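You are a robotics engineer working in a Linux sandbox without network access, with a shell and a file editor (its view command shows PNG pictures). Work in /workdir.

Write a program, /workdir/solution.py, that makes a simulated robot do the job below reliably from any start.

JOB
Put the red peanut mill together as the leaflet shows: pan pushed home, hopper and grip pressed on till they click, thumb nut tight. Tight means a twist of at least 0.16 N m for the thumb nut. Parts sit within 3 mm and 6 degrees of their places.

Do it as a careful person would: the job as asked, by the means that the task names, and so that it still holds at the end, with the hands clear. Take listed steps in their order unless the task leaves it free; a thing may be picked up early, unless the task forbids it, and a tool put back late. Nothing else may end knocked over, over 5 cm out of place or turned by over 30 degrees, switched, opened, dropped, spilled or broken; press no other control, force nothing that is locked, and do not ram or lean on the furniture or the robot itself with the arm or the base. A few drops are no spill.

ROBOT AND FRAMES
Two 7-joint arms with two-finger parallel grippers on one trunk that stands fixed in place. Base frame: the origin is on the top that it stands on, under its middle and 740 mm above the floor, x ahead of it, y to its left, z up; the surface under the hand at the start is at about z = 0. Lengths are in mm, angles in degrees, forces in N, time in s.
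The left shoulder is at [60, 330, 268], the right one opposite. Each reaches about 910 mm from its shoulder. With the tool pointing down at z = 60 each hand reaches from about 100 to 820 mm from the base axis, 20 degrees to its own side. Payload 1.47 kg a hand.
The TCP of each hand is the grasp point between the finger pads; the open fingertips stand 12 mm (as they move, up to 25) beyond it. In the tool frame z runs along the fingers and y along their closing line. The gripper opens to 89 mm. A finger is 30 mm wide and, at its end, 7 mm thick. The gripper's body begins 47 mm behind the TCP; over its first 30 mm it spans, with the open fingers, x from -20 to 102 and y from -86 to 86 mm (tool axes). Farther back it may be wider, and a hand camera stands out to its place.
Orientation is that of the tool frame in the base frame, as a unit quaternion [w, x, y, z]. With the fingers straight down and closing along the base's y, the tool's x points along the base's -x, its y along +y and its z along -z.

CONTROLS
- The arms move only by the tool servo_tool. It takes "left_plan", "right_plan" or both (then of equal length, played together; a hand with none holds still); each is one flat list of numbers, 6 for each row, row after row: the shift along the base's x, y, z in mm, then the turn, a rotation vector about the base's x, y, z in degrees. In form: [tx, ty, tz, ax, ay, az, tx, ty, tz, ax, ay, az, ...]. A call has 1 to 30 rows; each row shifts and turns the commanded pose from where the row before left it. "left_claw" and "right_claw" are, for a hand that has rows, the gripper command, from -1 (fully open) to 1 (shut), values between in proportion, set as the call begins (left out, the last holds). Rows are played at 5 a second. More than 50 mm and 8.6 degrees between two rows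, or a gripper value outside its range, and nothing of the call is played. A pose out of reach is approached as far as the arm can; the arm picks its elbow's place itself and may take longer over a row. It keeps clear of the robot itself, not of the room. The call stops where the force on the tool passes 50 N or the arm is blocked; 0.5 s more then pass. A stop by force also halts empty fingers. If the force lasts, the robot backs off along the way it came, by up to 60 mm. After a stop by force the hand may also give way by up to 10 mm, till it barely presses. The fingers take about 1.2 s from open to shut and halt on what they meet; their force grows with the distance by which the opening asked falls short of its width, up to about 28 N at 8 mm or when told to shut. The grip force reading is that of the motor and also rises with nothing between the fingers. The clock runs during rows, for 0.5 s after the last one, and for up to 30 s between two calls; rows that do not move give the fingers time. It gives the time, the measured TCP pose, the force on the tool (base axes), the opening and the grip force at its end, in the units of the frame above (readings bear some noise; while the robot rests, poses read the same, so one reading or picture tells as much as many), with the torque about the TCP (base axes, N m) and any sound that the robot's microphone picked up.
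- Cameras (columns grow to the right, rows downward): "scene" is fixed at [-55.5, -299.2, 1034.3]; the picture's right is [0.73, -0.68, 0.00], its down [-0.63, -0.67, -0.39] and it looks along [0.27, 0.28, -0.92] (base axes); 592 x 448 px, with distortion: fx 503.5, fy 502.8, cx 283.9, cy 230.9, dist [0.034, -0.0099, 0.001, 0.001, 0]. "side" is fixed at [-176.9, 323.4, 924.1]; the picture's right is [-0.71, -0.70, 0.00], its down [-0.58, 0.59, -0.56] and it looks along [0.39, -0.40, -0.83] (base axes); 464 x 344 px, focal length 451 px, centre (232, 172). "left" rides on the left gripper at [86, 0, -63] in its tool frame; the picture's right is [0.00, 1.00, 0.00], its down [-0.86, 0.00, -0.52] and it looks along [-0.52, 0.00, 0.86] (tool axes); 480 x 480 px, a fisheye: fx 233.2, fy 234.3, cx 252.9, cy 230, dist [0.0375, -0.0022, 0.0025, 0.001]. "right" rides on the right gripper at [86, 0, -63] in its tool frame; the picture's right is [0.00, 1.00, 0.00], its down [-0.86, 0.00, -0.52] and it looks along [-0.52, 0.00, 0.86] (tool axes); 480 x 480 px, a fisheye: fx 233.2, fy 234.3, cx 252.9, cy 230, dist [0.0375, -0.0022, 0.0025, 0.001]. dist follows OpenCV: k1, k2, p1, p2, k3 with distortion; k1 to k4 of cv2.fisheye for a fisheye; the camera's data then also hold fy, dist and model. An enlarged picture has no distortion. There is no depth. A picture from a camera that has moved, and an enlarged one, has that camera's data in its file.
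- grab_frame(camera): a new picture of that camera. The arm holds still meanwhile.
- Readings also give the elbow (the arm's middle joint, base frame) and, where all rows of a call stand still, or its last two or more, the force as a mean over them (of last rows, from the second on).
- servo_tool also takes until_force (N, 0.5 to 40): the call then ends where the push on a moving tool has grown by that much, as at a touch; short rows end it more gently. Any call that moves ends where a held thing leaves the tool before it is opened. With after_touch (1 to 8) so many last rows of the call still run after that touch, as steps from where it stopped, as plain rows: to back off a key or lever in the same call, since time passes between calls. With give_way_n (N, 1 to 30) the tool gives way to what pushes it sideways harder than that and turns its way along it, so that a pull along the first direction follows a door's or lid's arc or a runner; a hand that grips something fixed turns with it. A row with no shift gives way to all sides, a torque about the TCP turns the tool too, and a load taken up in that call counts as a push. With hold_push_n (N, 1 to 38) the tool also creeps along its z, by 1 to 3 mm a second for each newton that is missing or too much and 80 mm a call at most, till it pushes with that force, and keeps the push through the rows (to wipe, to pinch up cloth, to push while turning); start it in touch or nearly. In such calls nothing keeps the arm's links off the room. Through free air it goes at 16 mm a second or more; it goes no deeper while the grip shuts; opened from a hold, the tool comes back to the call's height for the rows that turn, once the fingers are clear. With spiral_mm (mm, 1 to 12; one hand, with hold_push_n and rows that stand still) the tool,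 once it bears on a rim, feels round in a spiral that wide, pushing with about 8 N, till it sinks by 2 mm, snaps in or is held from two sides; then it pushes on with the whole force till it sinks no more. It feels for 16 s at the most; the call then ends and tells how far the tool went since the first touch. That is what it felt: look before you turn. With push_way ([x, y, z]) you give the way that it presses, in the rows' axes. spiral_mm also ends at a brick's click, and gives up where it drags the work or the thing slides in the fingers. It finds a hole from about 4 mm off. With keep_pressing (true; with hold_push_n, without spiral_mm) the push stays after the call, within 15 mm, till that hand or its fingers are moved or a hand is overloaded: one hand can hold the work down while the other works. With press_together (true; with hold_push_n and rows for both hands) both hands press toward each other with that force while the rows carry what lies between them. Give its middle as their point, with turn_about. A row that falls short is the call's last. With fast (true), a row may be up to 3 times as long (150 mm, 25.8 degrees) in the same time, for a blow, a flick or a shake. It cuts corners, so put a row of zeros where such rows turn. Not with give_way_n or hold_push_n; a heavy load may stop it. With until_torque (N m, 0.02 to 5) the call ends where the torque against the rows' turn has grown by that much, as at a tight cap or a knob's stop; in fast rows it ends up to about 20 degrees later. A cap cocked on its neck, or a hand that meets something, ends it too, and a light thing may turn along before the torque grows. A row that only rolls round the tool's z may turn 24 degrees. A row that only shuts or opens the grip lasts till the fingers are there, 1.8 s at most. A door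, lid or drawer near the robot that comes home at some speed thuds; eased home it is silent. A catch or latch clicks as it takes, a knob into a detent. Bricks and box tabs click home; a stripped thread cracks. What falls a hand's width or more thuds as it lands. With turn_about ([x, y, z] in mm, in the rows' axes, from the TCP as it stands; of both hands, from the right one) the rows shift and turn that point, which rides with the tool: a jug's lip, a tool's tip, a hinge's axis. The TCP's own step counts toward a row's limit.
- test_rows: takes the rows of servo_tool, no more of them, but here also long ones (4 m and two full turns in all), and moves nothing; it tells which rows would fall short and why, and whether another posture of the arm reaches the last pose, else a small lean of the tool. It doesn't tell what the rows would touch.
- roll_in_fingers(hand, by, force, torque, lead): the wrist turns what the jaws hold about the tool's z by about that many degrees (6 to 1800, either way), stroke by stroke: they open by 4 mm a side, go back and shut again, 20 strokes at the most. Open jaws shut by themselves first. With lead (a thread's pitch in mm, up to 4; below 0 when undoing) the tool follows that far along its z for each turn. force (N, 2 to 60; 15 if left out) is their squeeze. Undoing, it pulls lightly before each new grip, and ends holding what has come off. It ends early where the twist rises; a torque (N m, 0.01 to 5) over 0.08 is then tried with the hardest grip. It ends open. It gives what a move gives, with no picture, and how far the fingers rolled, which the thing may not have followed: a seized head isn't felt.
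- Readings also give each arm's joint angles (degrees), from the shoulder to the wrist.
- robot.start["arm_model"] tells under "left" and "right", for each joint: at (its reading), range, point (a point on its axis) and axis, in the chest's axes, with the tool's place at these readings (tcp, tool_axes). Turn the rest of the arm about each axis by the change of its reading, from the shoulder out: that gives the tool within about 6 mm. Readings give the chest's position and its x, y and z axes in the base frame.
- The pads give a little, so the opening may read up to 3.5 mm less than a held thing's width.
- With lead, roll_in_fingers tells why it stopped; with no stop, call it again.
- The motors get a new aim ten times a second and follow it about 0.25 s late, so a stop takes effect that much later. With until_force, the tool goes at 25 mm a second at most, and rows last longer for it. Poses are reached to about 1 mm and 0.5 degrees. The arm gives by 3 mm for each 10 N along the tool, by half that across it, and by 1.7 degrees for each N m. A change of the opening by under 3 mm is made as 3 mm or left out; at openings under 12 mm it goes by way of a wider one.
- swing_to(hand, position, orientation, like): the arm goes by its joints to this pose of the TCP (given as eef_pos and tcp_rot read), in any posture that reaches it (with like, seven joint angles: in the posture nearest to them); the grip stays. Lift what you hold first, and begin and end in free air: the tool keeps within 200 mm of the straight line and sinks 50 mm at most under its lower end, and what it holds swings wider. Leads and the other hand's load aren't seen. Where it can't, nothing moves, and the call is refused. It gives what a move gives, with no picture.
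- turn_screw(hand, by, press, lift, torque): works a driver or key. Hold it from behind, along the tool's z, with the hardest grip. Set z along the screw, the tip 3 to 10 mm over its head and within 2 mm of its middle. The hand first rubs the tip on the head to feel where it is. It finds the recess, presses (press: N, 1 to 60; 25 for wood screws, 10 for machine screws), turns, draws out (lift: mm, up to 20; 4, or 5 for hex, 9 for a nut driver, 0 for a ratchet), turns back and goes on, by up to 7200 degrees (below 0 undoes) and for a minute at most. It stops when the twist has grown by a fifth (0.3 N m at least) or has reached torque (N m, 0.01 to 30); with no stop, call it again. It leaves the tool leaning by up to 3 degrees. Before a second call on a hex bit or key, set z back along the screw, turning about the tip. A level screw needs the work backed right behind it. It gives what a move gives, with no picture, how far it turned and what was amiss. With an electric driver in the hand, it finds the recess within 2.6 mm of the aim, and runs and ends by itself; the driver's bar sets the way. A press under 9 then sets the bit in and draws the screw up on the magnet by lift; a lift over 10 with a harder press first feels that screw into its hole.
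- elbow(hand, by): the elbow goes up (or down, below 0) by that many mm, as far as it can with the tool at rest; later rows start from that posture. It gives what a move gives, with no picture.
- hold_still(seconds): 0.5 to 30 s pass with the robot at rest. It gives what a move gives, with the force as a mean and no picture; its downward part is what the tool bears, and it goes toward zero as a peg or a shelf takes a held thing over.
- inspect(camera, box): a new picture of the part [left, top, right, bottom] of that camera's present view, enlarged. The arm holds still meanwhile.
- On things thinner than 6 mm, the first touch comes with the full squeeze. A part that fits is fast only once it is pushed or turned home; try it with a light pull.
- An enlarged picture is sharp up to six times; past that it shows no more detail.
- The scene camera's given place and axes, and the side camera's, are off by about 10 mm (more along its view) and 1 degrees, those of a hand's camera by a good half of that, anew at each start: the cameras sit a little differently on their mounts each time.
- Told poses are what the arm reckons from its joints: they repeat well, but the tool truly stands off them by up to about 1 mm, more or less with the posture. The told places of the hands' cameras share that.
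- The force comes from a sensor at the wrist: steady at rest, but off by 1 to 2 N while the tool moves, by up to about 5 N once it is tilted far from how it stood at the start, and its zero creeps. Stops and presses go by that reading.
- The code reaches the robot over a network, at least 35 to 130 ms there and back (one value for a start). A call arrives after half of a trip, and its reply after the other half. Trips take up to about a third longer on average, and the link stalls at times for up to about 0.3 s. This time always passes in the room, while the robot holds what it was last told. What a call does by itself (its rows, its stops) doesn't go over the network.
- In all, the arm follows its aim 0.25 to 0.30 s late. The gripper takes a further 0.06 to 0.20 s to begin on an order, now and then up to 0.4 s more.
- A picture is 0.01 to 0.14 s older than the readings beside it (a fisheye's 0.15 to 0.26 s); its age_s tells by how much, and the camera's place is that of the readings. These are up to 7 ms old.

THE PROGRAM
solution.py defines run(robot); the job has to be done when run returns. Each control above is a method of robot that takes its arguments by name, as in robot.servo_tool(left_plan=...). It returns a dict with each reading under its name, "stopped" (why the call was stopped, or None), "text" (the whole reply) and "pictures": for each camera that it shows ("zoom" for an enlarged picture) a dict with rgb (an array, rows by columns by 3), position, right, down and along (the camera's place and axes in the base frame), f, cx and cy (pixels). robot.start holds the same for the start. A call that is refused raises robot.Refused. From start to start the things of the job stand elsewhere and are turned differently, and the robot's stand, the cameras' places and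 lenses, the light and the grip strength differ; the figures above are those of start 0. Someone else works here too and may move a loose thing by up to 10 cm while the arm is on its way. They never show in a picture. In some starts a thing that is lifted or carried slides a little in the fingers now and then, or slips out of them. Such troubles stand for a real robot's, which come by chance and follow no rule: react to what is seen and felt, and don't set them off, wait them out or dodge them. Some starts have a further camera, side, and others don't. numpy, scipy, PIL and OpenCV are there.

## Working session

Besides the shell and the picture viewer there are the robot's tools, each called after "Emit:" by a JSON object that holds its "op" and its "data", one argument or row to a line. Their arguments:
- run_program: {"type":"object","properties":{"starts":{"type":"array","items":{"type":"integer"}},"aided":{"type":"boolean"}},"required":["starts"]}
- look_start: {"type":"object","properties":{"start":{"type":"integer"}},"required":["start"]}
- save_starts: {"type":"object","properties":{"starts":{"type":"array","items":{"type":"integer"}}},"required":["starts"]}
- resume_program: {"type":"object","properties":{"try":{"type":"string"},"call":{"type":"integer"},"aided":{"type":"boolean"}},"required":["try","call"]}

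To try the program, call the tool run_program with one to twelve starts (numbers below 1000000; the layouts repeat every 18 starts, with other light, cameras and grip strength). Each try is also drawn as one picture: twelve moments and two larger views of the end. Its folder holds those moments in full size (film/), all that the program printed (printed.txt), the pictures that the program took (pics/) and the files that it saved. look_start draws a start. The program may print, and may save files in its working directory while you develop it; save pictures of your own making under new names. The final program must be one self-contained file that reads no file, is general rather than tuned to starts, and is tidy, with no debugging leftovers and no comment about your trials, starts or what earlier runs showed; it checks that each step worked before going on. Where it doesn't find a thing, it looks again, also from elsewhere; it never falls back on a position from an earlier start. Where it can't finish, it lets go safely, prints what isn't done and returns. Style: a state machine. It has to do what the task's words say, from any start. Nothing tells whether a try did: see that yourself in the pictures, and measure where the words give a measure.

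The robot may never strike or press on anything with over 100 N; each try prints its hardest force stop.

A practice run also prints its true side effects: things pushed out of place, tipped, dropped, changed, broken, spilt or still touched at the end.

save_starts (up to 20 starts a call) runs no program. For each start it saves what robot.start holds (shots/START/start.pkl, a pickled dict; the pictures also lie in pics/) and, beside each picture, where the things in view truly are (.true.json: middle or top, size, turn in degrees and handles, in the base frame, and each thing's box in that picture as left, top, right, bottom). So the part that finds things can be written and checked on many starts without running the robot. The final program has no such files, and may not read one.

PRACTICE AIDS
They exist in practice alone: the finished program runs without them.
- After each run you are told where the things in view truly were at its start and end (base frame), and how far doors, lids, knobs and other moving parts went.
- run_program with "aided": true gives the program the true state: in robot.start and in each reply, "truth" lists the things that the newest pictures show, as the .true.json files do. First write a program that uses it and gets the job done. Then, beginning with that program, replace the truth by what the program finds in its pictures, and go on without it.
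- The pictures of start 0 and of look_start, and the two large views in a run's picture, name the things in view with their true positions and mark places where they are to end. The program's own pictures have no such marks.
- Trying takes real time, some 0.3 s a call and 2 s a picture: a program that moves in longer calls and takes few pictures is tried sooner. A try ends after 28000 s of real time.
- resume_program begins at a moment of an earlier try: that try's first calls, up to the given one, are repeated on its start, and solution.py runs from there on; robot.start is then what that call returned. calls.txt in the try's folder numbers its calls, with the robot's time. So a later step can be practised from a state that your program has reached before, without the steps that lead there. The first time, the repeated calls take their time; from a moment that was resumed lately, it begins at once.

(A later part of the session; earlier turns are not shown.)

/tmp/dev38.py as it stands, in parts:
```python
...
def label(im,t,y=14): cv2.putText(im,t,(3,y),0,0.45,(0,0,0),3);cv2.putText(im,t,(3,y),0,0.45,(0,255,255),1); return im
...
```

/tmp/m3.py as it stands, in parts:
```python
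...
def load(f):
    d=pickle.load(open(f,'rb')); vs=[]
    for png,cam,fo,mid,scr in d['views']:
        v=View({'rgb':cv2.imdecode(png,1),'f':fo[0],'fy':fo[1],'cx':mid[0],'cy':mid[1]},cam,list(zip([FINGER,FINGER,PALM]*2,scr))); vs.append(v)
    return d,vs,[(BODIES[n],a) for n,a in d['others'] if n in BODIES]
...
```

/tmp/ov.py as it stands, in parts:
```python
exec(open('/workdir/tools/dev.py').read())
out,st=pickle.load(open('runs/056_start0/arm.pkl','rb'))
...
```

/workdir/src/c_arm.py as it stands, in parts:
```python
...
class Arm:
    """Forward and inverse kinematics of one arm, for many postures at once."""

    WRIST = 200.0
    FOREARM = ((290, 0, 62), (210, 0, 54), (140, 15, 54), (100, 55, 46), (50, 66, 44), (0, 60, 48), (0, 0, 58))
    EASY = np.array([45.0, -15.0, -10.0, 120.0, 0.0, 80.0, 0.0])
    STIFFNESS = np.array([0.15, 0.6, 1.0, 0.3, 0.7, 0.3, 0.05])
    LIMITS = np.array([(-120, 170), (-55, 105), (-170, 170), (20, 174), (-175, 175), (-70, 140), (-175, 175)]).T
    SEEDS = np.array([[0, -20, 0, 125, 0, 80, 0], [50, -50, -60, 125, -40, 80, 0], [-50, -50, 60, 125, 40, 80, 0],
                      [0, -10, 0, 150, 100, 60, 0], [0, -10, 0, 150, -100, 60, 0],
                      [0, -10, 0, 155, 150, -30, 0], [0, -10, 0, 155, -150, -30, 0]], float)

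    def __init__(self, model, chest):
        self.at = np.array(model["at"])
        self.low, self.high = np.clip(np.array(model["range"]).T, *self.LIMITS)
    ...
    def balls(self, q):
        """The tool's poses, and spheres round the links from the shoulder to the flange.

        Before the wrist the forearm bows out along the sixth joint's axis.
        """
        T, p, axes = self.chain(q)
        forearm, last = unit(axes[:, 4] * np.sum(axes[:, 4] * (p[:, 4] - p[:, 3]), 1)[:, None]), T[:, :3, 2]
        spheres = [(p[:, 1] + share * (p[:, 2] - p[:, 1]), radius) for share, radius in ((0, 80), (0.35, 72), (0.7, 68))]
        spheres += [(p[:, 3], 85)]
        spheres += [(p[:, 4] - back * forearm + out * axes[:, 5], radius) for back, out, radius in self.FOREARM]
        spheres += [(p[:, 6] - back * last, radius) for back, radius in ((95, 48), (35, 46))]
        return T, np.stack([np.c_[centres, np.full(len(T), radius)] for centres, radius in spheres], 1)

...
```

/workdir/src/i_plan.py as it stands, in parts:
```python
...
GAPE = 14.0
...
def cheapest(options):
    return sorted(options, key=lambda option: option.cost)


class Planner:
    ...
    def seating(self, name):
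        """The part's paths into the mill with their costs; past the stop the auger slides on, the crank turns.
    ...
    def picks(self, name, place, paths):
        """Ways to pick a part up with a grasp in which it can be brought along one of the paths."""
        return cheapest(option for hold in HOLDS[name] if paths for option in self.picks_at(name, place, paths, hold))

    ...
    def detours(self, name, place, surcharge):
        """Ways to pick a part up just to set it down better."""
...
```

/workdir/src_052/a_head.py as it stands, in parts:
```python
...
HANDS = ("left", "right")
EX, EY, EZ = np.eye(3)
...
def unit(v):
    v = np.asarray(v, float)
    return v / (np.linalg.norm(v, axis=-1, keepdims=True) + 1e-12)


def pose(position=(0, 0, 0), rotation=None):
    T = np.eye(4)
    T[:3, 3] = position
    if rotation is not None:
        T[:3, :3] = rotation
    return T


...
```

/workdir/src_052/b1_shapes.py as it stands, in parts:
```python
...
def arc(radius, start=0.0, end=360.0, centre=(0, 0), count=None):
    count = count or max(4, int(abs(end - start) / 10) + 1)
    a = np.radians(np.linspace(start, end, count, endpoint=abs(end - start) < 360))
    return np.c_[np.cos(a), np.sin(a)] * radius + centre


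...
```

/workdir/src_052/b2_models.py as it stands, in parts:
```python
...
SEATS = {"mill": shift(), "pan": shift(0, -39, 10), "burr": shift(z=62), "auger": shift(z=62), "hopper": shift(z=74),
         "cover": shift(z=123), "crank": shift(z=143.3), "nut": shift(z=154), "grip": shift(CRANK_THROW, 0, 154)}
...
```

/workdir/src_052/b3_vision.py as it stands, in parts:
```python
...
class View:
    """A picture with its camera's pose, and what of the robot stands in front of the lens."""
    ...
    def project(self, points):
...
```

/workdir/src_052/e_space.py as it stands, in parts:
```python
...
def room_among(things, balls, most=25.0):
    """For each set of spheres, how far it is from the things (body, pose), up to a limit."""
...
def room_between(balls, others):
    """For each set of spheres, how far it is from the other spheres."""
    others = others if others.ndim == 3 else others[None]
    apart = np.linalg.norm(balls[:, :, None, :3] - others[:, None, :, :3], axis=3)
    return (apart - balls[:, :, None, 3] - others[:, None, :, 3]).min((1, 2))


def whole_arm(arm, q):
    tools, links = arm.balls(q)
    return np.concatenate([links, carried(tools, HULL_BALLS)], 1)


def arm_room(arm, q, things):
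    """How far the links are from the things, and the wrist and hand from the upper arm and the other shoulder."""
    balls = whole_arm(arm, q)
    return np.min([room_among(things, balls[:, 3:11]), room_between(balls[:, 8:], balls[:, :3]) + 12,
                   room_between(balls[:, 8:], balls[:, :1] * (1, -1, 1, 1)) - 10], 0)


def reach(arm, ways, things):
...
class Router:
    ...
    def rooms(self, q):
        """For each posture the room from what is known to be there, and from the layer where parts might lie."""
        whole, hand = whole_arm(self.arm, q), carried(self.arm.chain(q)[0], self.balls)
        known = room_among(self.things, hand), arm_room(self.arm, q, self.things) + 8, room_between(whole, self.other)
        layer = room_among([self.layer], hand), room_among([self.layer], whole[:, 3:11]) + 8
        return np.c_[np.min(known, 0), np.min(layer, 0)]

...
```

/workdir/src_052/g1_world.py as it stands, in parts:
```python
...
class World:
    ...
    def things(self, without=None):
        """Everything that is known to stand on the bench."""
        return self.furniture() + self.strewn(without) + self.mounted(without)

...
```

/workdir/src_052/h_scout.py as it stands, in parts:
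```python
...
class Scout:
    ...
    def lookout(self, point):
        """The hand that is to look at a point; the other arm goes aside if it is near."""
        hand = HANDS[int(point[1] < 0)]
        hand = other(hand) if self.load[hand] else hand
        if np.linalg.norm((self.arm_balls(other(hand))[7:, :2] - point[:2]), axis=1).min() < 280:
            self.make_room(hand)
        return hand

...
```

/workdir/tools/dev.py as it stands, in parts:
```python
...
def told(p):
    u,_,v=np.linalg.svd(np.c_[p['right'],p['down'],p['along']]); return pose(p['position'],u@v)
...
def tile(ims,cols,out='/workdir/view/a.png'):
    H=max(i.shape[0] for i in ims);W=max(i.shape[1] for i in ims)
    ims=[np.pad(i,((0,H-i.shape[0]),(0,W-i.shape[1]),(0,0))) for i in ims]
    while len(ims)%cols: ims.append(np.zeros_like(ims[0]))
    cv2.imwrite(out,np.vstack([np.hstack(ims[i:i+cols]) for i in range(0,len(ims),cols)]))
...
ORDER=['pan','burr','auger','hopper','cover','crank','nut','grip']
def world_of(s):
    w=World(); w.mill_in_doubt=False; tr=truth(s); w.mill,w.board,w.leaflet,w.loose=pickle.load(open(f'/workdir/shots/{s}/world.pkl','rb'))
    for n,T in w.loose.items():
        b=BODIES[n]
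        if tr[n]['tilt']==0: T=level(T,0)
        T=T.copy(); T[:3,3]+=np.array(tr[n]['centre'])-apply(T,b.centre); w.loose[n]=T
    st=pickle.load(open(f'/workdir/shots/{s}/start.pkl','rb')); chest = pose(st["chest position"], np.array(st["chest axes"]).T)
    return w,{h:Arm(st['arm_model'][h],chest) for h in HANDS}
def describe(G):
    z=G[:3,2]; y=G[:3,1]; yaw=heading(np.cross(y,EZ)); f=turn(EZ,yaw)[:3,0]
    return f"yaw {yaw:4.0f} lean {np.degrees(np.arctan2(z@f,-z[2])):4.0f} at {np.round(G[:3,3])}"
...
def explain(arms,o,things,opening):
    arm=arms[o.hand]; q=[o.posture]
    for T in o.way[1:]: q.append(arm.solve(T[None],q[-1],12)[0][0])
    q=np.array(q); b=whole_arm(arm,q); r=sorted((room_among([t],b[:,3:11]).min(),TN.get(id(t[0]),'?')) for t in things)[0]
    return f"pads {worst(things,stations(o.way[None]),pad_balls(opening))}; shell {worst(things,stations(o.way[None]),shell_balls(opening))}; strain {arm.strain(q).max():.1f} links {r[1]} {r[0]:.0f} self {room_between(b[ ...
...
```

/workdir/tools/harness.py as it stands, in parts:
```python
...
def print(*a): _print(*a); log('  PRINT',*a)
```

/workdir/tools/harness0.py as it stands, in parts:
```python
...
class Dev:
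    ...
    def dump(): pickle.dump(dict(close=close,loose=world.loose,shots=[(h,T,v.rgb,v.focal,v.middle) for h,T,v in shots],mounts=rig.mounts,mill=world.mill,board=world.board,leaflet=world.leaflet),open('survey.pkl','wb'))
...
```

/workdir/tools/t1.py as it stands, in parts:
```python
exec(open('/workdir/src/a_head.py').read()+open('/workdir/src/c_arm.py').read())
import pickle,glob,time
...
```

```bash
cd /workdir && python3 - <<'EOF'
import re
p='src/c_arm.py'; s=open(p).read()
s=s.replace('''    FOREARM = ((290, 0, 62), (210, 0, 54), (140, 15, 54), (100, 55, 46), (50, 66, 44), (0, 60, 48), (0, 0, 58))
''','''    FOREARM = ((290, 0, 62), (210, 0, 54), (140, 15, 54), (100, 55, 46), (50, 66, 44), (0, 60, 48), (0, 0, 58))
    UPPER, LOWER, END = slice(3), slice(3, 13), slice(9, None)
''')
s=s.replace('''        spheres = [(p[:, 1] + share * (p[:, 2] - p[:, 1]), radius) for share, radius in ((0, 80), (0.35, 72), (0.7, 68))]
        spheres += [(p[:, 3], 85)]
''','''        upper = p[:, 2] - p[:, 1]
        spheres = [(p[:, 1] + share * upper, radius) for share, radius in ((0, 80), (0.35, 72), (0.7, 68))]
        spheres += [(p[:, 3], 85)]
''')
open(p,'w').write(s)
p='src/e_space.py'; s=open(p).read()
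s=s.replace('''    balls = whole_arm(arm, q)
    return np.min([room_among(things, balls[:, 3:11]), room_between(balls[:, 8:], balls[:, :3]) + 12,
                   room_between(balls[:, 8:], balls[:, :1] * (1, -1, 1, 1)) - 10], 0)
''','''    balls = whole_arm(arm, q)
    upper, lower, end = balls[:, arm.UPPER], balls[:, arm.LOWER], balls[:, arm.END]
    return np.min([room_among(things, lower), room_between(end, upper) + 12,
                   room_between(end, upper[:, :1] * (1, -1, 1, 1)) - 10], 0)
''')
s=s.replace("whole[:, 3:11]","whole[:, Arm.LOWER]")
open(p,'w').write(s)
p='src/h_scout.py'; s=open(p).read()
s=s.replace("[7:, :2]","[Arm.END, :2]")
open(p,'w').write(s)
p='tools/dev.py'; s=open(p).read()
s=s.replace("b[:,3:11]","b[:,3:13]").replace("b[:,8:]","b[:,9:]")
open(p,'w').write(s)
EOF
awk 'length>120{print FILENAME": "FNR}' src/*.py; cat /tmp/ov.py; cat /tmp/probe2.py; sed -n 1,40p tools/dev.py
```

```text
exec(open('/workdir/tools/dev.py').read())
out,st=pickle.load(open('runs/056_start0/arm.pkl','rb'))
chest = pose(st["chest position"], np.array(st["chest axes"]).T); arms={h:Arm(st['arm_model'][h],chest) for h in HANDS}
def ims(cam,idx,size,crop=None):
    res=[]
    for i in idx:
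        d=out[i]; p=d[cam]; v=View(p,told(p)); s=size/v.rgb.shape[1]
        im=cv2.resize(v.rgb[:,:,::-1].copy(),None,fx=s,fy=s,interpolation=cv2.INTER_CUBIC)
        for b in arms['left'].balls(d['q']['left'])[1][0]:
            n=unit(b[:3]-v.eye); a=unit(np.cross(n,EZ)); c=np.cross(n,a); ring=arc(b[3],count=40)
            uv=(v.project(b[:3]+ring[:,:1]*a+ring[:,1:]*c)+.5)*s-.5; cv2.polylines(im,[np.round(uv).astype(np.int32)],True,(0,200,0),1,cv2.LINE_AA)
        T,P,A=arms['left'].chain(d['q']['left'])
        for k,pt,col in ((3,3,(255,0,0)),(5,4,(0,0,255)),(1,1,(255,0,255))):
            uv=(v.project(np.array([P[0,pt],P[0,pt]+100*A[0,k]]))+.5)*s-.5; cv2.line(im,*map(tuple,np.round(uv).astype(int).tolist()),col,2)
        res.append(label(im,f"{i} {cam} {d['q']['left'].round()}"))
    return res
if __name__=='__main__':
    cam=sys.argv[1]; idx=eval(sys.argv[2]); tile(ims(cam,idx,int(sys.argv[3])),int(sys.argv[4]))

import pickle
def run(robot):
    job=Job(robot); rig=job.rig; out=[]
    job.world.hazards=lambda loaded=False:[(TABLE,UPRIGHT),(STAND,UPRIGHT),*((FOOT,pose(f)) for f in FEET),*UNSEEN,(PARTS_LAYER,shift(z=200))]
    job.retire('right'); job.retire('left')
    def go(h,q):
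        ok=job.travel(h,np.array(q,float)); print(h,q,ok,rig.joints(h)); return ok
    arm=rig.arms['right']
    for target in ([(250,60,430)],[(330,100,350)]):
        pass
    # the right camera looks toward the left arm
    for eye,at in (((330,-330,420),(280,250,420)),):
        d=unit(np.array(at,float)-eye); best=[]
        for roll in range(0,360,30):
            x=unit(np.cross(d,EZ)); C=pose(eye,np.c_[x,np.cross(d,x),d])@turn(EZ,roll); best.append(C@inv(rig.mounts['right']))
        c,q=reach(arm,np.array(best)[:,None],[]); print(c.round(1)); go('right',q[c.argmin()])
    for q in ([0,-10,0,110,0,80,0],[0,-10,0,110,90,80,0],[0,-10,0,110,-90,80,0],[0,-10,0,110,170,30,0],[0,0,60,110,0,80,0],[0,0,-50,110,0,80,0],[30,0,-60,110,60,80,0],[50,-10,0,120,0,80,0],[-30,-10,0,120,0,80,0]):
        if go('left',q):
            rig.rest(); d={'q':{h:rig.joints(h) for h in HANDS},'tools':{h:rig.tool(h) for h in HANDS}}
            for cam in ('right','scene','side'):
                try: d[cam]=robot.grab_frame(camera=cam)['pictures'][cam]
                except Exception as e: print(cam,e)
            out.append(d)
    pickle.dump((out,{k:v for k,v in robot.start.items() if k!='pictures'}),open('arm.pkl','wb'))
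import glob,pickle,time,sys,json,inspect,os
SRC=sorted(glob.glob('/workdir/src/*.py'))
for _f in SRC: exec(compile(open(_f).read(),_f,'exec'))
np.set_printoptions(precision=2,suppress=True,linewidth=170)
def told(p):
    u,_,v=np.linalg.svd(np.c_[p['right'],p['down'],p['along']]); return pose(p['position'],u@v)
def old_view(f,he=None):
    p=pickle.load(open(f,'rb')); C=told(p)
    x=np.load(f"/workdir/runs/004_start0/he_{p['cam'][0]}.npy") if he is None else he
    v=View(p,C@twist(np.r_[x[:3],x[3:]/300])); v.p=p; return v
def draw(view,pieces,T,others=(),size=480,off=None,im=None,col=(0,255,0),gain=1.3):
    s=size/view.rgb.shape[1]
    if im is None: im=cv2.resize((255*(view.rgb[:,:,::-1]/255.)**(1/gain)).astype(np.uint8),None,fx=s,fy=s,interpolation=cv2.INTER_CUBIC)
    rows=visible_edges(pieces,T,view,others)
    if len(rows):
      for u,v in (view.project(rows[:,:3])+.5)*s-.5: cv2.circle(im,(int(u*16),int(v*16)),12,col,-1,cv2.LINE_AA,4)
    return im
def tile(ims,cols,out='/workdir/view/a.png'):
    H=max(i.shape[0] for i in ims);W=max(i.shape[1] for i in ims)
    ims=[np.pad(i,((0,H-i.shape[0]),(0,W-i.shape[1]),(0,0))) for i in ims]
    while len(ims)%cols: ims.append(np.zeros_like(ims[0]))
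    cv2.imwrite(out,np.vstack([np.hstack(ims[i:i+cols]) for i in range(0,len(ims),cols)]))
def label(im,t,y=14): cv2.putText(im,t,(3,y),0,0.45,(0,0,0),3);cv2.putText(im,t,(3,y),0,0.45,(0,255,255),1); return im
def load_view(f):
    t=pickle.load(open(f,'rb')); return View({'rgb':t[0],'f':t[2][0],'fy':t[2][1],'cx':t[3][0],'cy':t[3][1]},t[1])
I4=np.eye(4)
NAMES={'peanut mill':'mill','catch pan':'pan','ring burr':'burr','auger':'auger','hopper cover':'cover','crank':'crank','hopper':'hopper','thumb nut':'nut','crank grip':'grip','mill leaflet':'leaflet','mill board':'board'}
def truth(s):
    return {NAMES[t['name']]:t for f in glob.glob(f'/workdir/shots/{s}/pics/000_*.true.json') for t in json.load(open(f))['things'] if t['name'] in NAMES}
def survey(s):
    f=sorted(glob.glob(f'/workdir/runs/*_start{s}/survey.pkl'))[-1]; d=pickle.load(open(f,'rb'))
    d['views']=[View({'rgb':rgb,'f':fo[0],'fy':fo[1],'cx':m[0],'cy':m[1]},T@d['mounts'][h],gripper_screens(T,88.8)) for h,T,rgb,fo,m in d['shots']]
    return d
ORDER=['pan','burr','auger','hopper','cover','crank','nut','grip']
def world_of(s):
    w=World(); w.mill_in_doubt=False; tr=truth(s); w.mill,w.board,w.leaflet,w.loose=pickle.load(open(f'/workdir/shots/{s}/world.pkl','rb'))
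    for n,T in w.loose.items():
        b=BODIES[n]
        if tr[n]['tilt']==0: T=level(T,0)
        T=T.copy(); T[:3,3]+=np.array(tr[n]['centre'])-apply(T,b.centre); w.loose[n]=T
```

```bash
cd /workdir && cat > /tmp/ov3.py <<'EOF'
exec(open('/workdir/tools/dev.py').read())
out,st=pickle.load(open('runs/056_start0/arm.pkl','rb'))
chest = pose(st["chest position"], np.array(st["chest axes"]).T); arms={h:Arm(st['arm_model'][h],chest) for h in HANDS}
def ov(p,qs,size):
    v=View(p,told(p)); s=size/v.rgb.shape[1]
    im=cv2.resize(v.rgb[:,:,::-1].copy(),None,fx=s,fy=s,interpolation=cv2.INTER_CUBIC)
    for h in HANDS:
      for b in arms[h].balls(qs[h])[1][0]:
        n=unit(b[:3]-v.eye); a=unit(np.cross(n,EZ)); c=np.cross(n,a); ring=arc(b[3],count=40)
        uv=(v.project(b[:3]+ring[:,:1]*a+ring[:,1:]*c)+.5)*s-.5; cv2.polylines(im,[np.round(uv).astype(np.int32)],True,(0,200,0),1,cv2.LINE_AA)
    return im
q0={h:np.array(st[h+'_joint angles']) for h in HANDS}
s0=pickle.load(open('shots/0/start.pkl','rb'))
tile([ov(s0['pictures']['scene'],q0,700),ov(s0['pictures']['side'],q0,700),ov(out[0]['scene'],out[0]['q'],700),ov(out[0]['side'],out[0]['q'],700)],2)
for h in HANDS: print(h,arms[h].axes.round(2).tolist())
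EOF
python3 /tmp/ov3.py
```

```text
left [[0.0, 0.0, -1.0], [0.88, 0.48, 0.0], [0.23, -0.42, -0.88], [0.64, 0.75, -0.19], [-0.75, 0.66, 0.07], [0.66, 0.75, 0.0], [-0.0, -0.0, 1.0]]
right [[0.0, 0.0, 1.0], [-0.99, 0.15, 0.0], [-0.07, -0.46, 0.89], [-0.54, 0.77, 0.35], [0.73, 0.63, -0.26], [-0.65, 0.76, -0.0], [0.0, -0.0, -1.0]]
```

View /workdir/view/a.png

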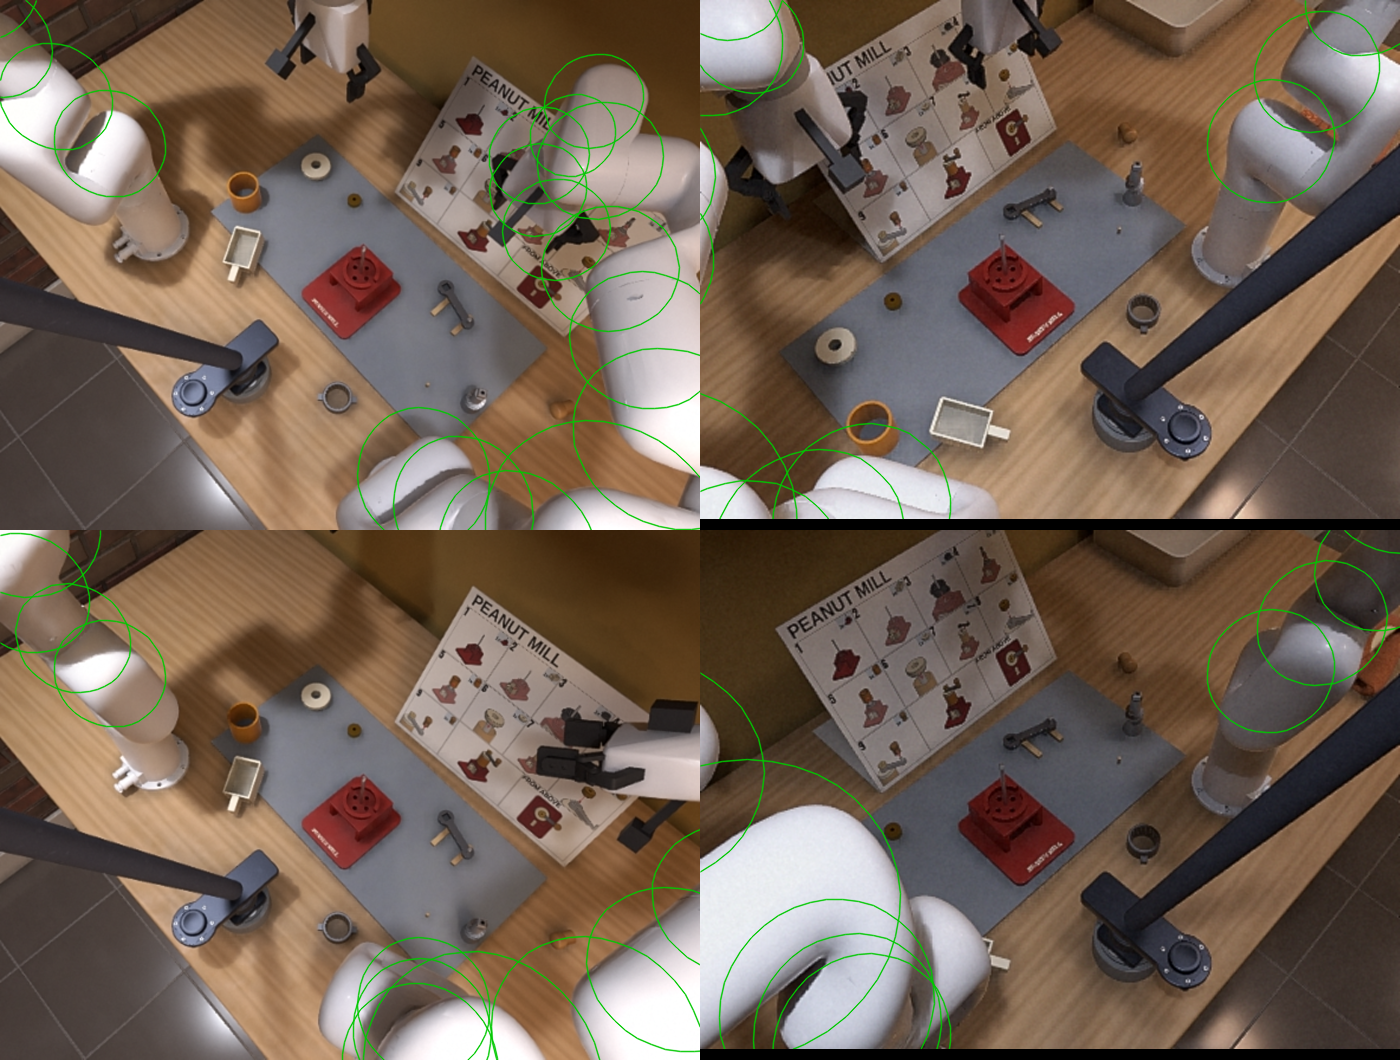

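```bash
cd /workdir && cat > /tmp/ov4.py <<'EOF'
exec(open('/tmp/ov3.py').read().split("q0=")[0])
ims=[]
for s in (0,1,2,3,4,5):
    s0=pickle.load(open(f'shots/{s}/start.pkl','rb'))
    chest = pose(s0["chest position"], np.array(s0["chest axes"]).T); arms={h:Arm(s0['arm_model'][h],chest) for h in HANDS}
    q0={h:np.array(s0[h+'_joint angles']) for h in HANDS}
    ims.append(label(ov(s0['pictures']['scene'],q0,600),f"{s} {q0['right'].round()}"))
    if s==0: print(s0['arm_model']['left']['at'],s0['arm_model']['right']['at'],s0['arm_model']['left']['range'],s0['arm_model']['right']['range'])
tile(ims,2)
EOF
python3 /tmp/ov4.py
```

```text
[61.37, -28.43, -23.33, 120.36, -10.91, 86.15, -138.66] [81.56, -27.55, -49.94, 124.52, -21.5, 75.11, -139.19] [[-175.0, 175.0], [-116.0, 118.0], [-175.0, 175.0], [-3.0, 181.0], [-175.0, 175.0], [-95.0, 178.0], [-175.0, 175.0]] [[-175.0, 175.0], [-116.0, 118.0], [-175.0, 175.0], [-3.0, 181.0], [-175.0, 175.0], [-95.0, 178.0], [-175.0, 175.0]]
```

View /workdir/view/a.png

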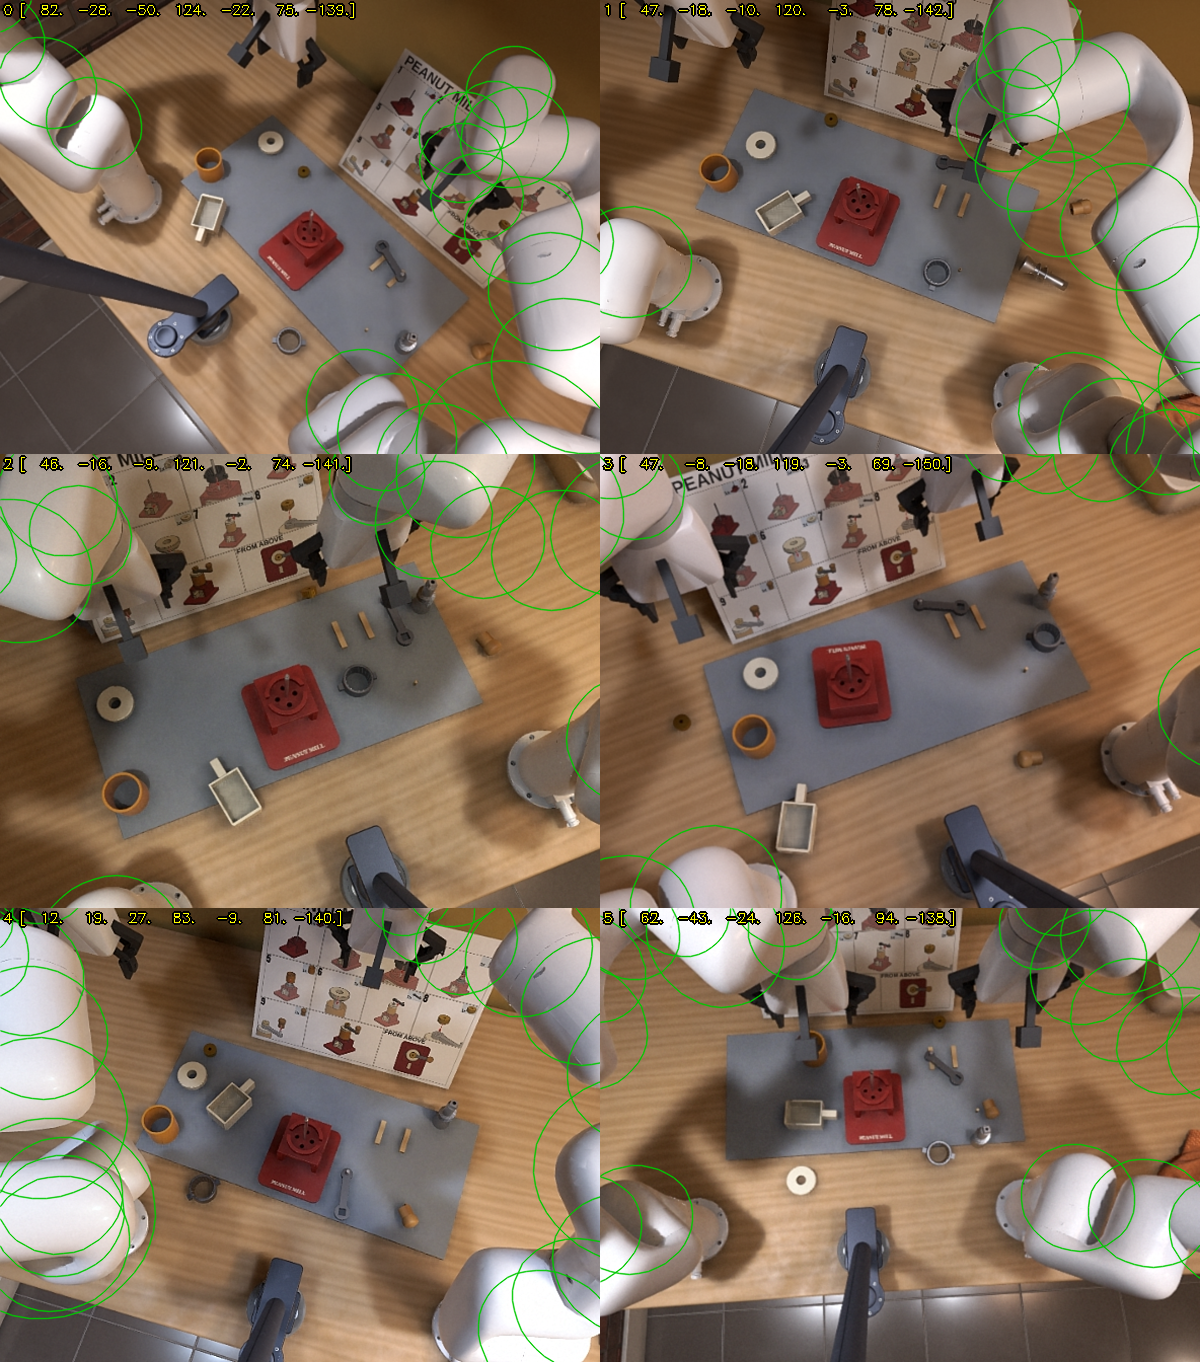

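```bash
cd /workdir && python3 - <<'EOF'
p='src/c_arm.py'; s=open(p).read()
s=s.replace('''        Before the wrist the forearm bows out along the sixth joint's axis.
''','''        Before the wrist the forearm bows out along the sixth joint's axis; the arms are mirror images.
''')
s=s.replace('''        upper = p[:, 2] - p[:, 1]
''','''        upper, bow = p[:, 2] - p[:, 1], -axes[:, 5] * self.axes[0, 2]
''')
s=s.replace("out * axes[:, 5], radius)","out * bow, radius)")
open(p,'w').write(s)
EOF
sed -n 76,92p src/c_arm.py; python3 /tmp/ov4.py >/dev/null
```

```text
        return index[reached], q[reached]

    def balls(self, q):
        """The tool's poses, and spheres round the links from the shoulder to the flange.

        Before the wrist the forearm bows out along the sixth joint's axis; the arms are mirror images.
        """
        T, p, axes = self.chain(q)
        forearm, last = unit(axes[:, 4] * np.sum(axes[:, 4] * (p[:, 4] - p[:, 3]), 1)[:, None]), T[:, :3, 2]
        upper, bow = p[:, 2] - p[:, 1], -axes[:, 5] * self.axes[0, 2]
        spheres = [(p[:, 1] + share * upper, radius) for share, radius in ((0, 80), (0.35, 72), (0.7, 68))]
        spheres += [(p[:, 3], 85)]
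        spheres += [(p[:, 4] - back * forearm + out * bow, radius) for back, out, radius in self.FOREARM]
        spheres += [(p[:, 6] - back * last, radius) for back, radius in ((95, 48), (35, 46))]
        return T, np.stack([np.c_[centres, np.full(len(T), radius)] for centres, radius in spheres], 1)

    def freedom(self, q):
```

View /workdir/view/a.png

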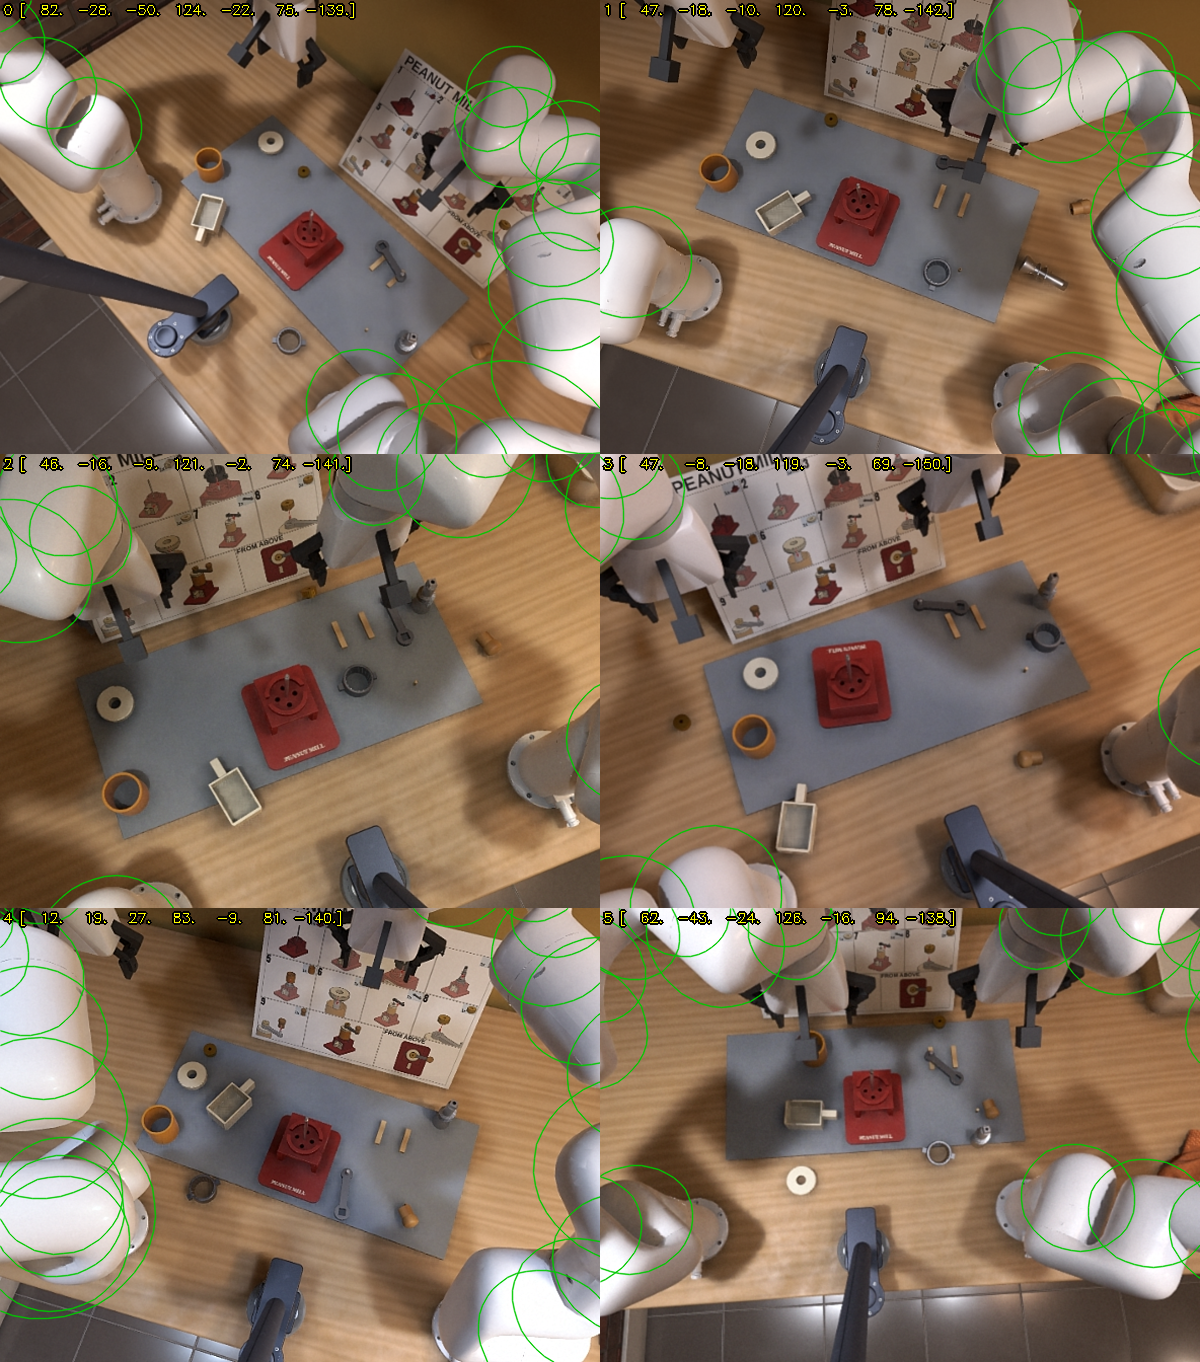

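```bash
cd /workdir && cat > /tmp/cmp2.py <<'EOF'
import sys
code=open('/workdir/tools/dev.py').read()
if sys.argv[1]=='old': code=code.replace('/workdir/src/','/workdir/src_052/')
exec(code)
res={}
for s in range(18):
    w,arms=world_of(s); P=Planner(arms,w)
    for n in ORDER:
        if n in w.loose:
            o=P.picks(n,w.loose[n],P.seating(n)); kind='direct'
            if not o or o[0].cost>7: o=cheapest(o+P.detours(n,w.loose[n],3)); kind='detour'
            res[(s,n)]=(kind,round(o[0].cost,1),o[0].hand,describe(o[0].detail.pose),o[0].posture.round().astype(int).tolist()) if o else None
        w.loose.pop(n,None); w.seats[n]=SEATS[n]
pickle.dump(res,open(f'/tmp/res_{sys.argv[1]}.pkl','wb'))
EOF
export OMP_NUM_THREADS=1; (time python3 /tmp/cmp2.py old) 2>&1 | tail -4 & (time python3 /tmp/cmp2.py new) 2>&1 | tail -4; wait
python3 - <<'EOF'
import pickle
a,b=(pickle.load(open(f'/tmp/res_{t}.pkl','rb')) for t in ('old','new'))
for k in a:
    if a[k]!=b[k]: print(k,a[k],'\n    ->',b[k])
print(len(a),[k for k in b if not b[k]])
EOF
```

```text
real	6m13.311s
user	6m5.628s
sys	0m0.527s

real	6m14.310s
user	6m6.808s
sys	0m0.491s
(0, 'burr') ('direct', np.float64(5.6), 'left', 'yaw   60 lean  -45 at [ 3.  4. 40.]', [66, 11, 1, 121, 49, 68, -127]) 
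    -> ('direct', np.float64(5.6), 'left', 'yaw   75 lean  -45 at [ 1.  5. 40.]', [71, 4, -2, 130, 58, 57, -122])
(5, 'crank') ('direct', np.float64(4.6), 'right', 'yaw    0 lean    0 at [47.  0. 28.]', [24, -13, -12, 141, 18, 59, 135]) 
    -> ('direct', np.float64(6.4), 'left', 'yaw  180 lean   45 at [43. -0. 30.]', [40, 44, 5, 70, 37, 83, 90])
(10, 'auger') ('detour', np.float64(8.6), 'right', 'yaw  -30 lean   90 at [-19.  11.  76.]', [-2, -22, -17, 149, -6, 84, -87]) 
    -> ('detour', np.float64(10.3), 'right', 'yaw  -15 lean   45 at [-22.   6.  75.]', [-31, -23, -24, 155, 20, 85, -125])
(12, 'crank') ('direct', np.float64(3.2), 'left', 'yaw -135 lean   15 at [-4. -4. 29.]', [64, 31, -7, 87, -4, 58, -58]) 
    -> ('direct', np.float64(3.2), 'left', 'yaw -150 lean   15 at [-1. -0. 29.]', [66, 28, -7, 92, -7, 52, -70])
(14, 'grip') ('direct', np.float64(5.2), 'right', 'yaw   15 lean   15 at [-16.  -4.  41.]', [134, -7, 5, 152, -31, 95, 142]) 
    -> ('direct', np.float64(5.5), 'right', 'yaw   15 lean   30 at [-18.  -5.  36.]', [124, -20, 6, 155, -27, 88, 132])
(15, 'grip') ('direct', np.float64(6.8), 'right', 'yaw  -15 lean   90 at [-21.   6.  15.]', [14, -9, -15, 141, 26, 47, -50]) 
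    -> ('detour', np.float64(7.0), 'right', 'yaw  -15 lean   90 at [-19.   5.  15.]', [14, -9, -15, 141, 26, 46, -50])
(16, 'auger') ('detour', np.float64(7.8), 'left', 'yaw  180 lean  -90 at [-17.   0.  48.]', [82, 8, -3, 122, 2, 41, -84]) 
    -> ('detour', np.float64(7.8), 'left', 'yaw   15 lean   90 at [-20.  -5.  76.]', [79, -3, 3, 142, -7, 17, 107])
144 [(16, 'crank')]
```

```bash
cd /workdir && sed -n 95,260p src/i_plan.py
```

```text
        count = int(np.ceil(np.linalg.norm((a - b)[:, :3, 3], axis=1).max(initial=0) / spacing))
        yield from (a + (b - a) * (i + 1) / count for i in range(count))


def tightness(costs, things, poses, balls, least, enough):
    """The costs, raised where the spheres come near the things at any of the poses."""
    extra = np.where(np.isfinite(costs), 0, np.inf)
    for at in poses:
        alive = np.flatnonzero(np.isfinite(extra))
        if len(alive):
            batches = np.array_split(at[alive], 1 + len(alive) * len(balls) // 60000)
            room = np.concatenate([room_among(things, carried(batch, balls), enough) for batch in batches])
            near = (np.maximum(0, enough - room) / (enough - least)) ** 2
            extra[alive] = np.maximum(extra[alive], np.where(room < least, np.inf, near))
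    return costs + extra


def gripper_tightness(costs, things, ways, opening):
    costs = tightness(costs, things, stations(ways), pad_balls(opening), 1.0, 3.5)
    return tightness(costs, things, stations(ways), shell_balls(opening), 2, 12)


def grasp_tightness(costs, things, ways, width):
    costs = tightness(costs, things, [ways[:, -1]], pad_balls(width), 0.8, 2.5)
    return gripper_tightness(costs, things, ways, width + GAPE)


def slant_cost(tools):
    """Fingers that point down are best; they never point upward."""
    down = -tools[:, 2, 2]
    return np.where(down > -0.2, 1.5 * (1 - down), np.inf)


def landings(name, grasps, width):
    """For each of the tilts about the closing line and each grasp: the part's attitude, how high above the
    board it has to be let go for the gripper to stay clear, and what it costs to leave it so.

    A part that is held by its ends lands on its side at any tilt.
    """
    balls, points = np.vstack([gripper_balls(width + GAPE), pad_balls(width)]), BODIES[name].creases[::3, :3]
    attitudes, falls, costs = np.tile(UPRIGHT, (len(TILTS), len(grasps), 1, 1)), [], []
    for tilt, attitude in zip(TILTS, attitudes):
        if abs(grasps[0, 2, 1]) > 0.8:
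            turns, tilt = tool_down((0, 0, 0), 0, tilt)[:3, :3] @ grasps[:, :3, :3].transpose(0, 2, 1), 90
        else:
            turns = Rotation.from_rotvec(tilt * unit(grasps[:, :3, 1] * (1, 1, 0)), degrees=True).as_matrix()
        attitude[:, :3, :3] = turns
        tools = attitude @ grasps
        gripper = tools[:, 2, 3] + (tools[:, 2, :3] @ balls[:, :3].T - balls[:, 3]).min(1)
        falls.append(np.maximum(0, (attitude[:, 2, :3] @ points.T).min(1) - gripper + 2.5))
        rest = abs(tilt) / 6 if abs(tilt) <= RIGHTING[name] else 16 + abs(abs(tilt) - 90) / 5
        costs.append(np.where(falls[-1] > MOST_FALL, np.inf, rest + falls[-1] / 2 + slant_cost(tools)))
    return attitudes, np.array(falls), np.array(costs)


def backed_off(tools, ways, thing, opening):
    """The tool poses, moved against their ways till the pads just touch the thing."""
    for _ in range(20):
        overlap = -room_among([thing], carried(tools, pad_balls(opening)))
        tools = raised(tools, -np.maximum(0, overlap)[:, None] * ways)
    return tools


def least_of(labels, costs):
    """For each entry, the least cost among those with its label."""
    least = np.full(labels.max() + 1, np.inf)
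    np.minimum.at(least, labels, costs)
    return least[labels]


def leading(labels, costs, count):
    """Whether each entry is among the cheapest few of those with its label."""
    order = np.lexsort((costs, labels))
    rank = np.empty(len(order), int)
    rank[order] = np.arange(len(order)) - np.searchsorted(labels[order], labels[order])
    return (rank < count) & np.isfinite(costs)


def cheapest(options):
    return sorted(options, key=lambda option: option.cost)


class Planner:
    def __init__(self, arms, world):
        self.arms, self.world = arms, world

    def shared_reach(self, hand, ways, costs, attitudes, things):
        """The costs with the arm's strain, worked out once for each attitude of the tool."""
        alive = np.flatnonzero(np.isfinite(costs))
        _, first, back = np.unique(attitudes[alive], return_index=True, return_inverse=True)
        costs = costs.copy()
        costs[alive] += reach(self.arms[hand], ways[alive[first]], things)[0][back]
        return costs

    def options(self, hands, ways, costs, things, details, most=48):
        """The cheapest of some ways that an arm can follow."""
        best = np.argsort(costs)[:min(most, np.isfinite(costs).sum())]
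        return cheapest(Option(costs[i] + strain, hand, posture, ways[i], details[i]) for hand in hands
                        for i, strain, posture in zip(best, *reach(self.arms[hand], ways[best], things))
                        if strain < np.inf)

    def seating(self, name):
        """The part's paths into the mill with their costs; past the stop the auger slides on, the crank turns.

        A part that is only being moved out of the pan's way has none.
        """
        if name != "pan" and "pan" not in self.world.seats:
            return []
        seat = self.world.seat(name)
        gate = seat @ pose(GATES[name])
        entry = raised(gate, EZ * (ENTRY_HEIGHT - gate[2, 3]))
        onward = [SEATS[name]] * (name in ("auger", "crank"))
        return [(self.world.mill @ np.array([entry, gate, seat @ pose(stop), *onward]), cost)
                for stop, cost in STOPS.get(name, [((0, 0, 0), 0)])]

    def lifting_costs(self, name, place, ways, width, costs):
        """What it costs to come down on a part and to lift it."""
        own = [(BODIES[name], place)]
        costs = tightness(costs + slant_cost(ways[:, -1]), own, [ways[:, -1]], pad_balls(width), -1.3, -1)
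        costs = grasp_tightness(costs, self.world.things(name), ways, width)
        return tightness(costs, own, stations(ways), gripper_balls(width + GAPE), 2, 4)

    def fitting_costs(self, name, path, grasps, width, costs):
        """What it costs to bring a part along a path into the mill and to draw the hand away."""
        ways, things = path @ grasps[:, None], self.world.things(name)
        costs = costs + slant_cost(ways[:, -1])
        if name == "nut":
            costs[(grasps[:, 2, 2] > -0.998) | (np.hypot(*grasps[:, :2, 3].T) > 2.5)] = np.inf
        if name == "pan" and len(path) > 1:
            rest = [(body, at) for body, at in things if body is not BODIES["mill"]]
            costs += tightness(np.zeros(1), rest, stations(path[None]), body_balls(BODIES[name]), 2, 6)
            costs = gripper_tightness(costs, things, approach(ways[:, -1]), width + GAPE)
        return ways, grasp_tightness(costs, things, ways, width)

    def picks(self, name, place, paths):
        """Ways to pick a part up with a grasp in which it can be brought along one of the paths."""
        return cheapest(option for hold in HOLDS[name] if paths for option in self.picks_at(name, place, paths, hold))

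    def picks_at(self, name, place, paths, hold):
        things = self.world.things(name)
        grasps, priors, leans, yaws, kinds = grasp_table(hold)
        attitudes, twins = leans * 360 + yaws, kinds * 360 + yaws % PERIODS[name]
        ways, kept = approach(place @ grasps), True

        def wanted(costs):
            return np.where(np.isfinite(least_of(twins, costs)), 0, np.inf)

        # The first round weighs only the ways' ends, and keeps the best few grasps of each attitude.
        for start in (2, 0):
            costs = self.lifting_costs(name, place, ways[:, start:], hold.width, np.where(kept, priors, np.inf))
            fittings = [self.fitting_costs(name, path[start:], grasps, hold.width, wanted(costs) + cost)
                        for path, cost in paths]
            kept = leading(attitudes, costs + least_of(twins, np.min([each for _, each in fittings], 0)), 2)
        for hand in HANDS:
            total = self.shared_reach(hand, ways, np.where(kept, costs, np.inf), attitudes, things)
            total += least_of(twins, np.min([self.shared_reach(hand, inward, each + wanted(total), attitudes, things)
                                             for inward, each in fittings], 0))
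            total[~leading(attitudes, total, 1)] = np.inf
            picking = reach(self.arms[hand], ways[best := np.argsort(total)[:16]], things)
            yield from (Option(total[i], hand, posture, ways[i], Grasp(name, grasps[i], hold.width))
                        for i, strain, posture in zip(best, *picking) if total[i] + strain < np.inf)

    def detours(self, name, place, surcharge):
        """Ways to pick a part up just to set it down better."""
        found = []
        for hold in HOLDS[name] + END_HOLDS.get(name, []):
```

```bash
cd /workdir && cat > /tmp/c5.py <<'EOF'
exec(open('/workdir/tools/dev.py').read())
def at(s,name):
    w,arms=world_of(s); P=Planner(arms,w)
    for n in ORDER:
        if n==name: break
        w.loose.pop(n,None); w.seats[n]=SEATS[n]
    return w,arms,P
for s,name in ((5,'crank'),(10,'auger'),(14,'grip')):
  w,arms,P=at(s,name)
  for E in (9,10):
    Arm.END=slice(E,None)
    o=P.picks(name,w.loose[name],P.seating(name))
    if not o or o[0].cost>7: o=cheapest(o+P.detours(name,w.loose[name],3))
    for x in o[:3]: print(s,name,E,round(x.cost,1),x.hand,describe(x.detail.pose),explain(arms,x,w.things(name),x.detail.width+GAPE))
EOF
python3 /tmp/c5.py
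```

```text
5 crank 9 6.4 left yaw  180 lean   45 at [43. -0. 30.] pads fittings 1.4; shell board 10.0; strain 1.2 links ? 25 self 323 q [41, 51, 6, 79, 39, 71, 80]
5 crank 9 6.5 left yaw    0 lean  -45 at [43.  0. 30.] pads fittings 1.4; shell fittings 14.5; strain 1.2 links ? 25 self 323 q [40, 51, 7, 79, 37, 70, -99]
5 crank 9 7.2 right yaw  180 lean   45 at [43. -0. 30.] pads fittings 1.4; shell board 10.0; strain 0.3 links ? 25 self 251 q [33, 29, -9, 113, 2, 80, -32]
5 crank 10 6.4 left yaw  180 lean   45 at [43. -0. 30.] pads fittings 1.4; shell board 10.0; strain 1.2 links ? 25 self 323 q [41, 51, 6, 79, 39, 71, 80]
5 crank 10 6.5 left yaw    0 lean  -45 at [43.  0. 30.] pads fittings 1.4; shell fittings 14.5; strain 1.2 links ? 25 self 323 q [40, 51, 7, 79, 37, 70, -99]
5 crank 10 7.2 right yaw  180 lean   45 at [43. -0. 30.] pads fittings 1.4; shell board 10.0; strain 0.3 links ? 25 self 251 q [33, 29, -9, 113, 2, 80, -32]
10 auger 9 10.3 right yaw  -15 lean   45 at [-22.   6.  75.] pads table 4.7; shell clutter 4.1; strain 2.9 links clutter 4 self 58 q [-32, -4, -30, 166, 22, 62, -146]
10 auger 9 11.4 right yaw    0 lean   60 at [-17.   0.  87.] pads table 2.8; shell foot 7.9; strain 8.7 links clutter 20 self 37 q [-49, 17, -27, 157, -146, -40, -2]
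10 auger 9 11.6 right yaw  -30 lean   90 at [-19.  11.  76.] pads table 1.1; shell table 15.8; strain 3.0 links ? 25 self 70 q [-3, -13, -20, 169, -9, 56, -88]
10 auger 10 10.3 right yaw  -15 lean   45 at [-22.   6.  75.] pads table 4.7; shell clutter 4.1; strain 2.9 links clutter 4 self 58 q [-32, -4, -30, 166, 22, 62, -146]
10 auger 10 11.4 right yaw    0 lean   60 at [-17.   0.  87.] pads table 2.8; shell foot 7.9; strain 8.7 links clutter 20 self 37 q [-49, 17, -27, 157, -146, -40, -2]
10 auger 10 11.6 right yaw  -30 lean   90 at [-19.  11.  76.] pads table 1.1; shell table 15.8; strain 3.0 links ? 25 self 70 q [-3, -13, -20, 169, -9, 56, -88]
14 grip 9 5.5 right yaw   15 lean   30 at [-18.  -5.  36.] pads table 2.4; shell stand 15.7; strain 2.3 links stand 17 self 54 q [127, 2, 10, 163, -26, 64, 150]
14 grip 9 6.0 right yaw   15 lean   15 at [-16.  -4.  41.] pads table 3.0; shell table 13.4; strain 1.9 links ? 25 self 60 q [137, 17, 8, 154, -28, 74, 159]
14 grip 9 7.9 right yaw    0 lean   30 at [-15.   0.  39.] pads table 4.9; shell foot 14.7; strain 5.5 links ? 25 self 41 q [129, -2, 13, 167, -28, 62, 168]
14 grip 10 5.5 right yaw   15 lean   30 at [-18.  -5.  36.] pads table 2.4; shell stand 15.7; strain 2.3 links stand 17 self 54 q [127, 2, 10, 163, -26, 64, 150]
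14 grip 10 6.0 right yaw   15 lean   15 at [-16.  -4.  41.] pads table 3.0; shell table 13.4; strain 1.9 links ? 25 self 60 q [137, 17, 8, 154, -28, 74, 159]
14 grip 10 7.9 right yaw    0 lean   30 at [-15.   0.  39.] pads table 4.9; shell foot 14.7; strain 5.5 links ? 25 self 41 q [129, -2, 13, 167, -28, 62, 168]
```

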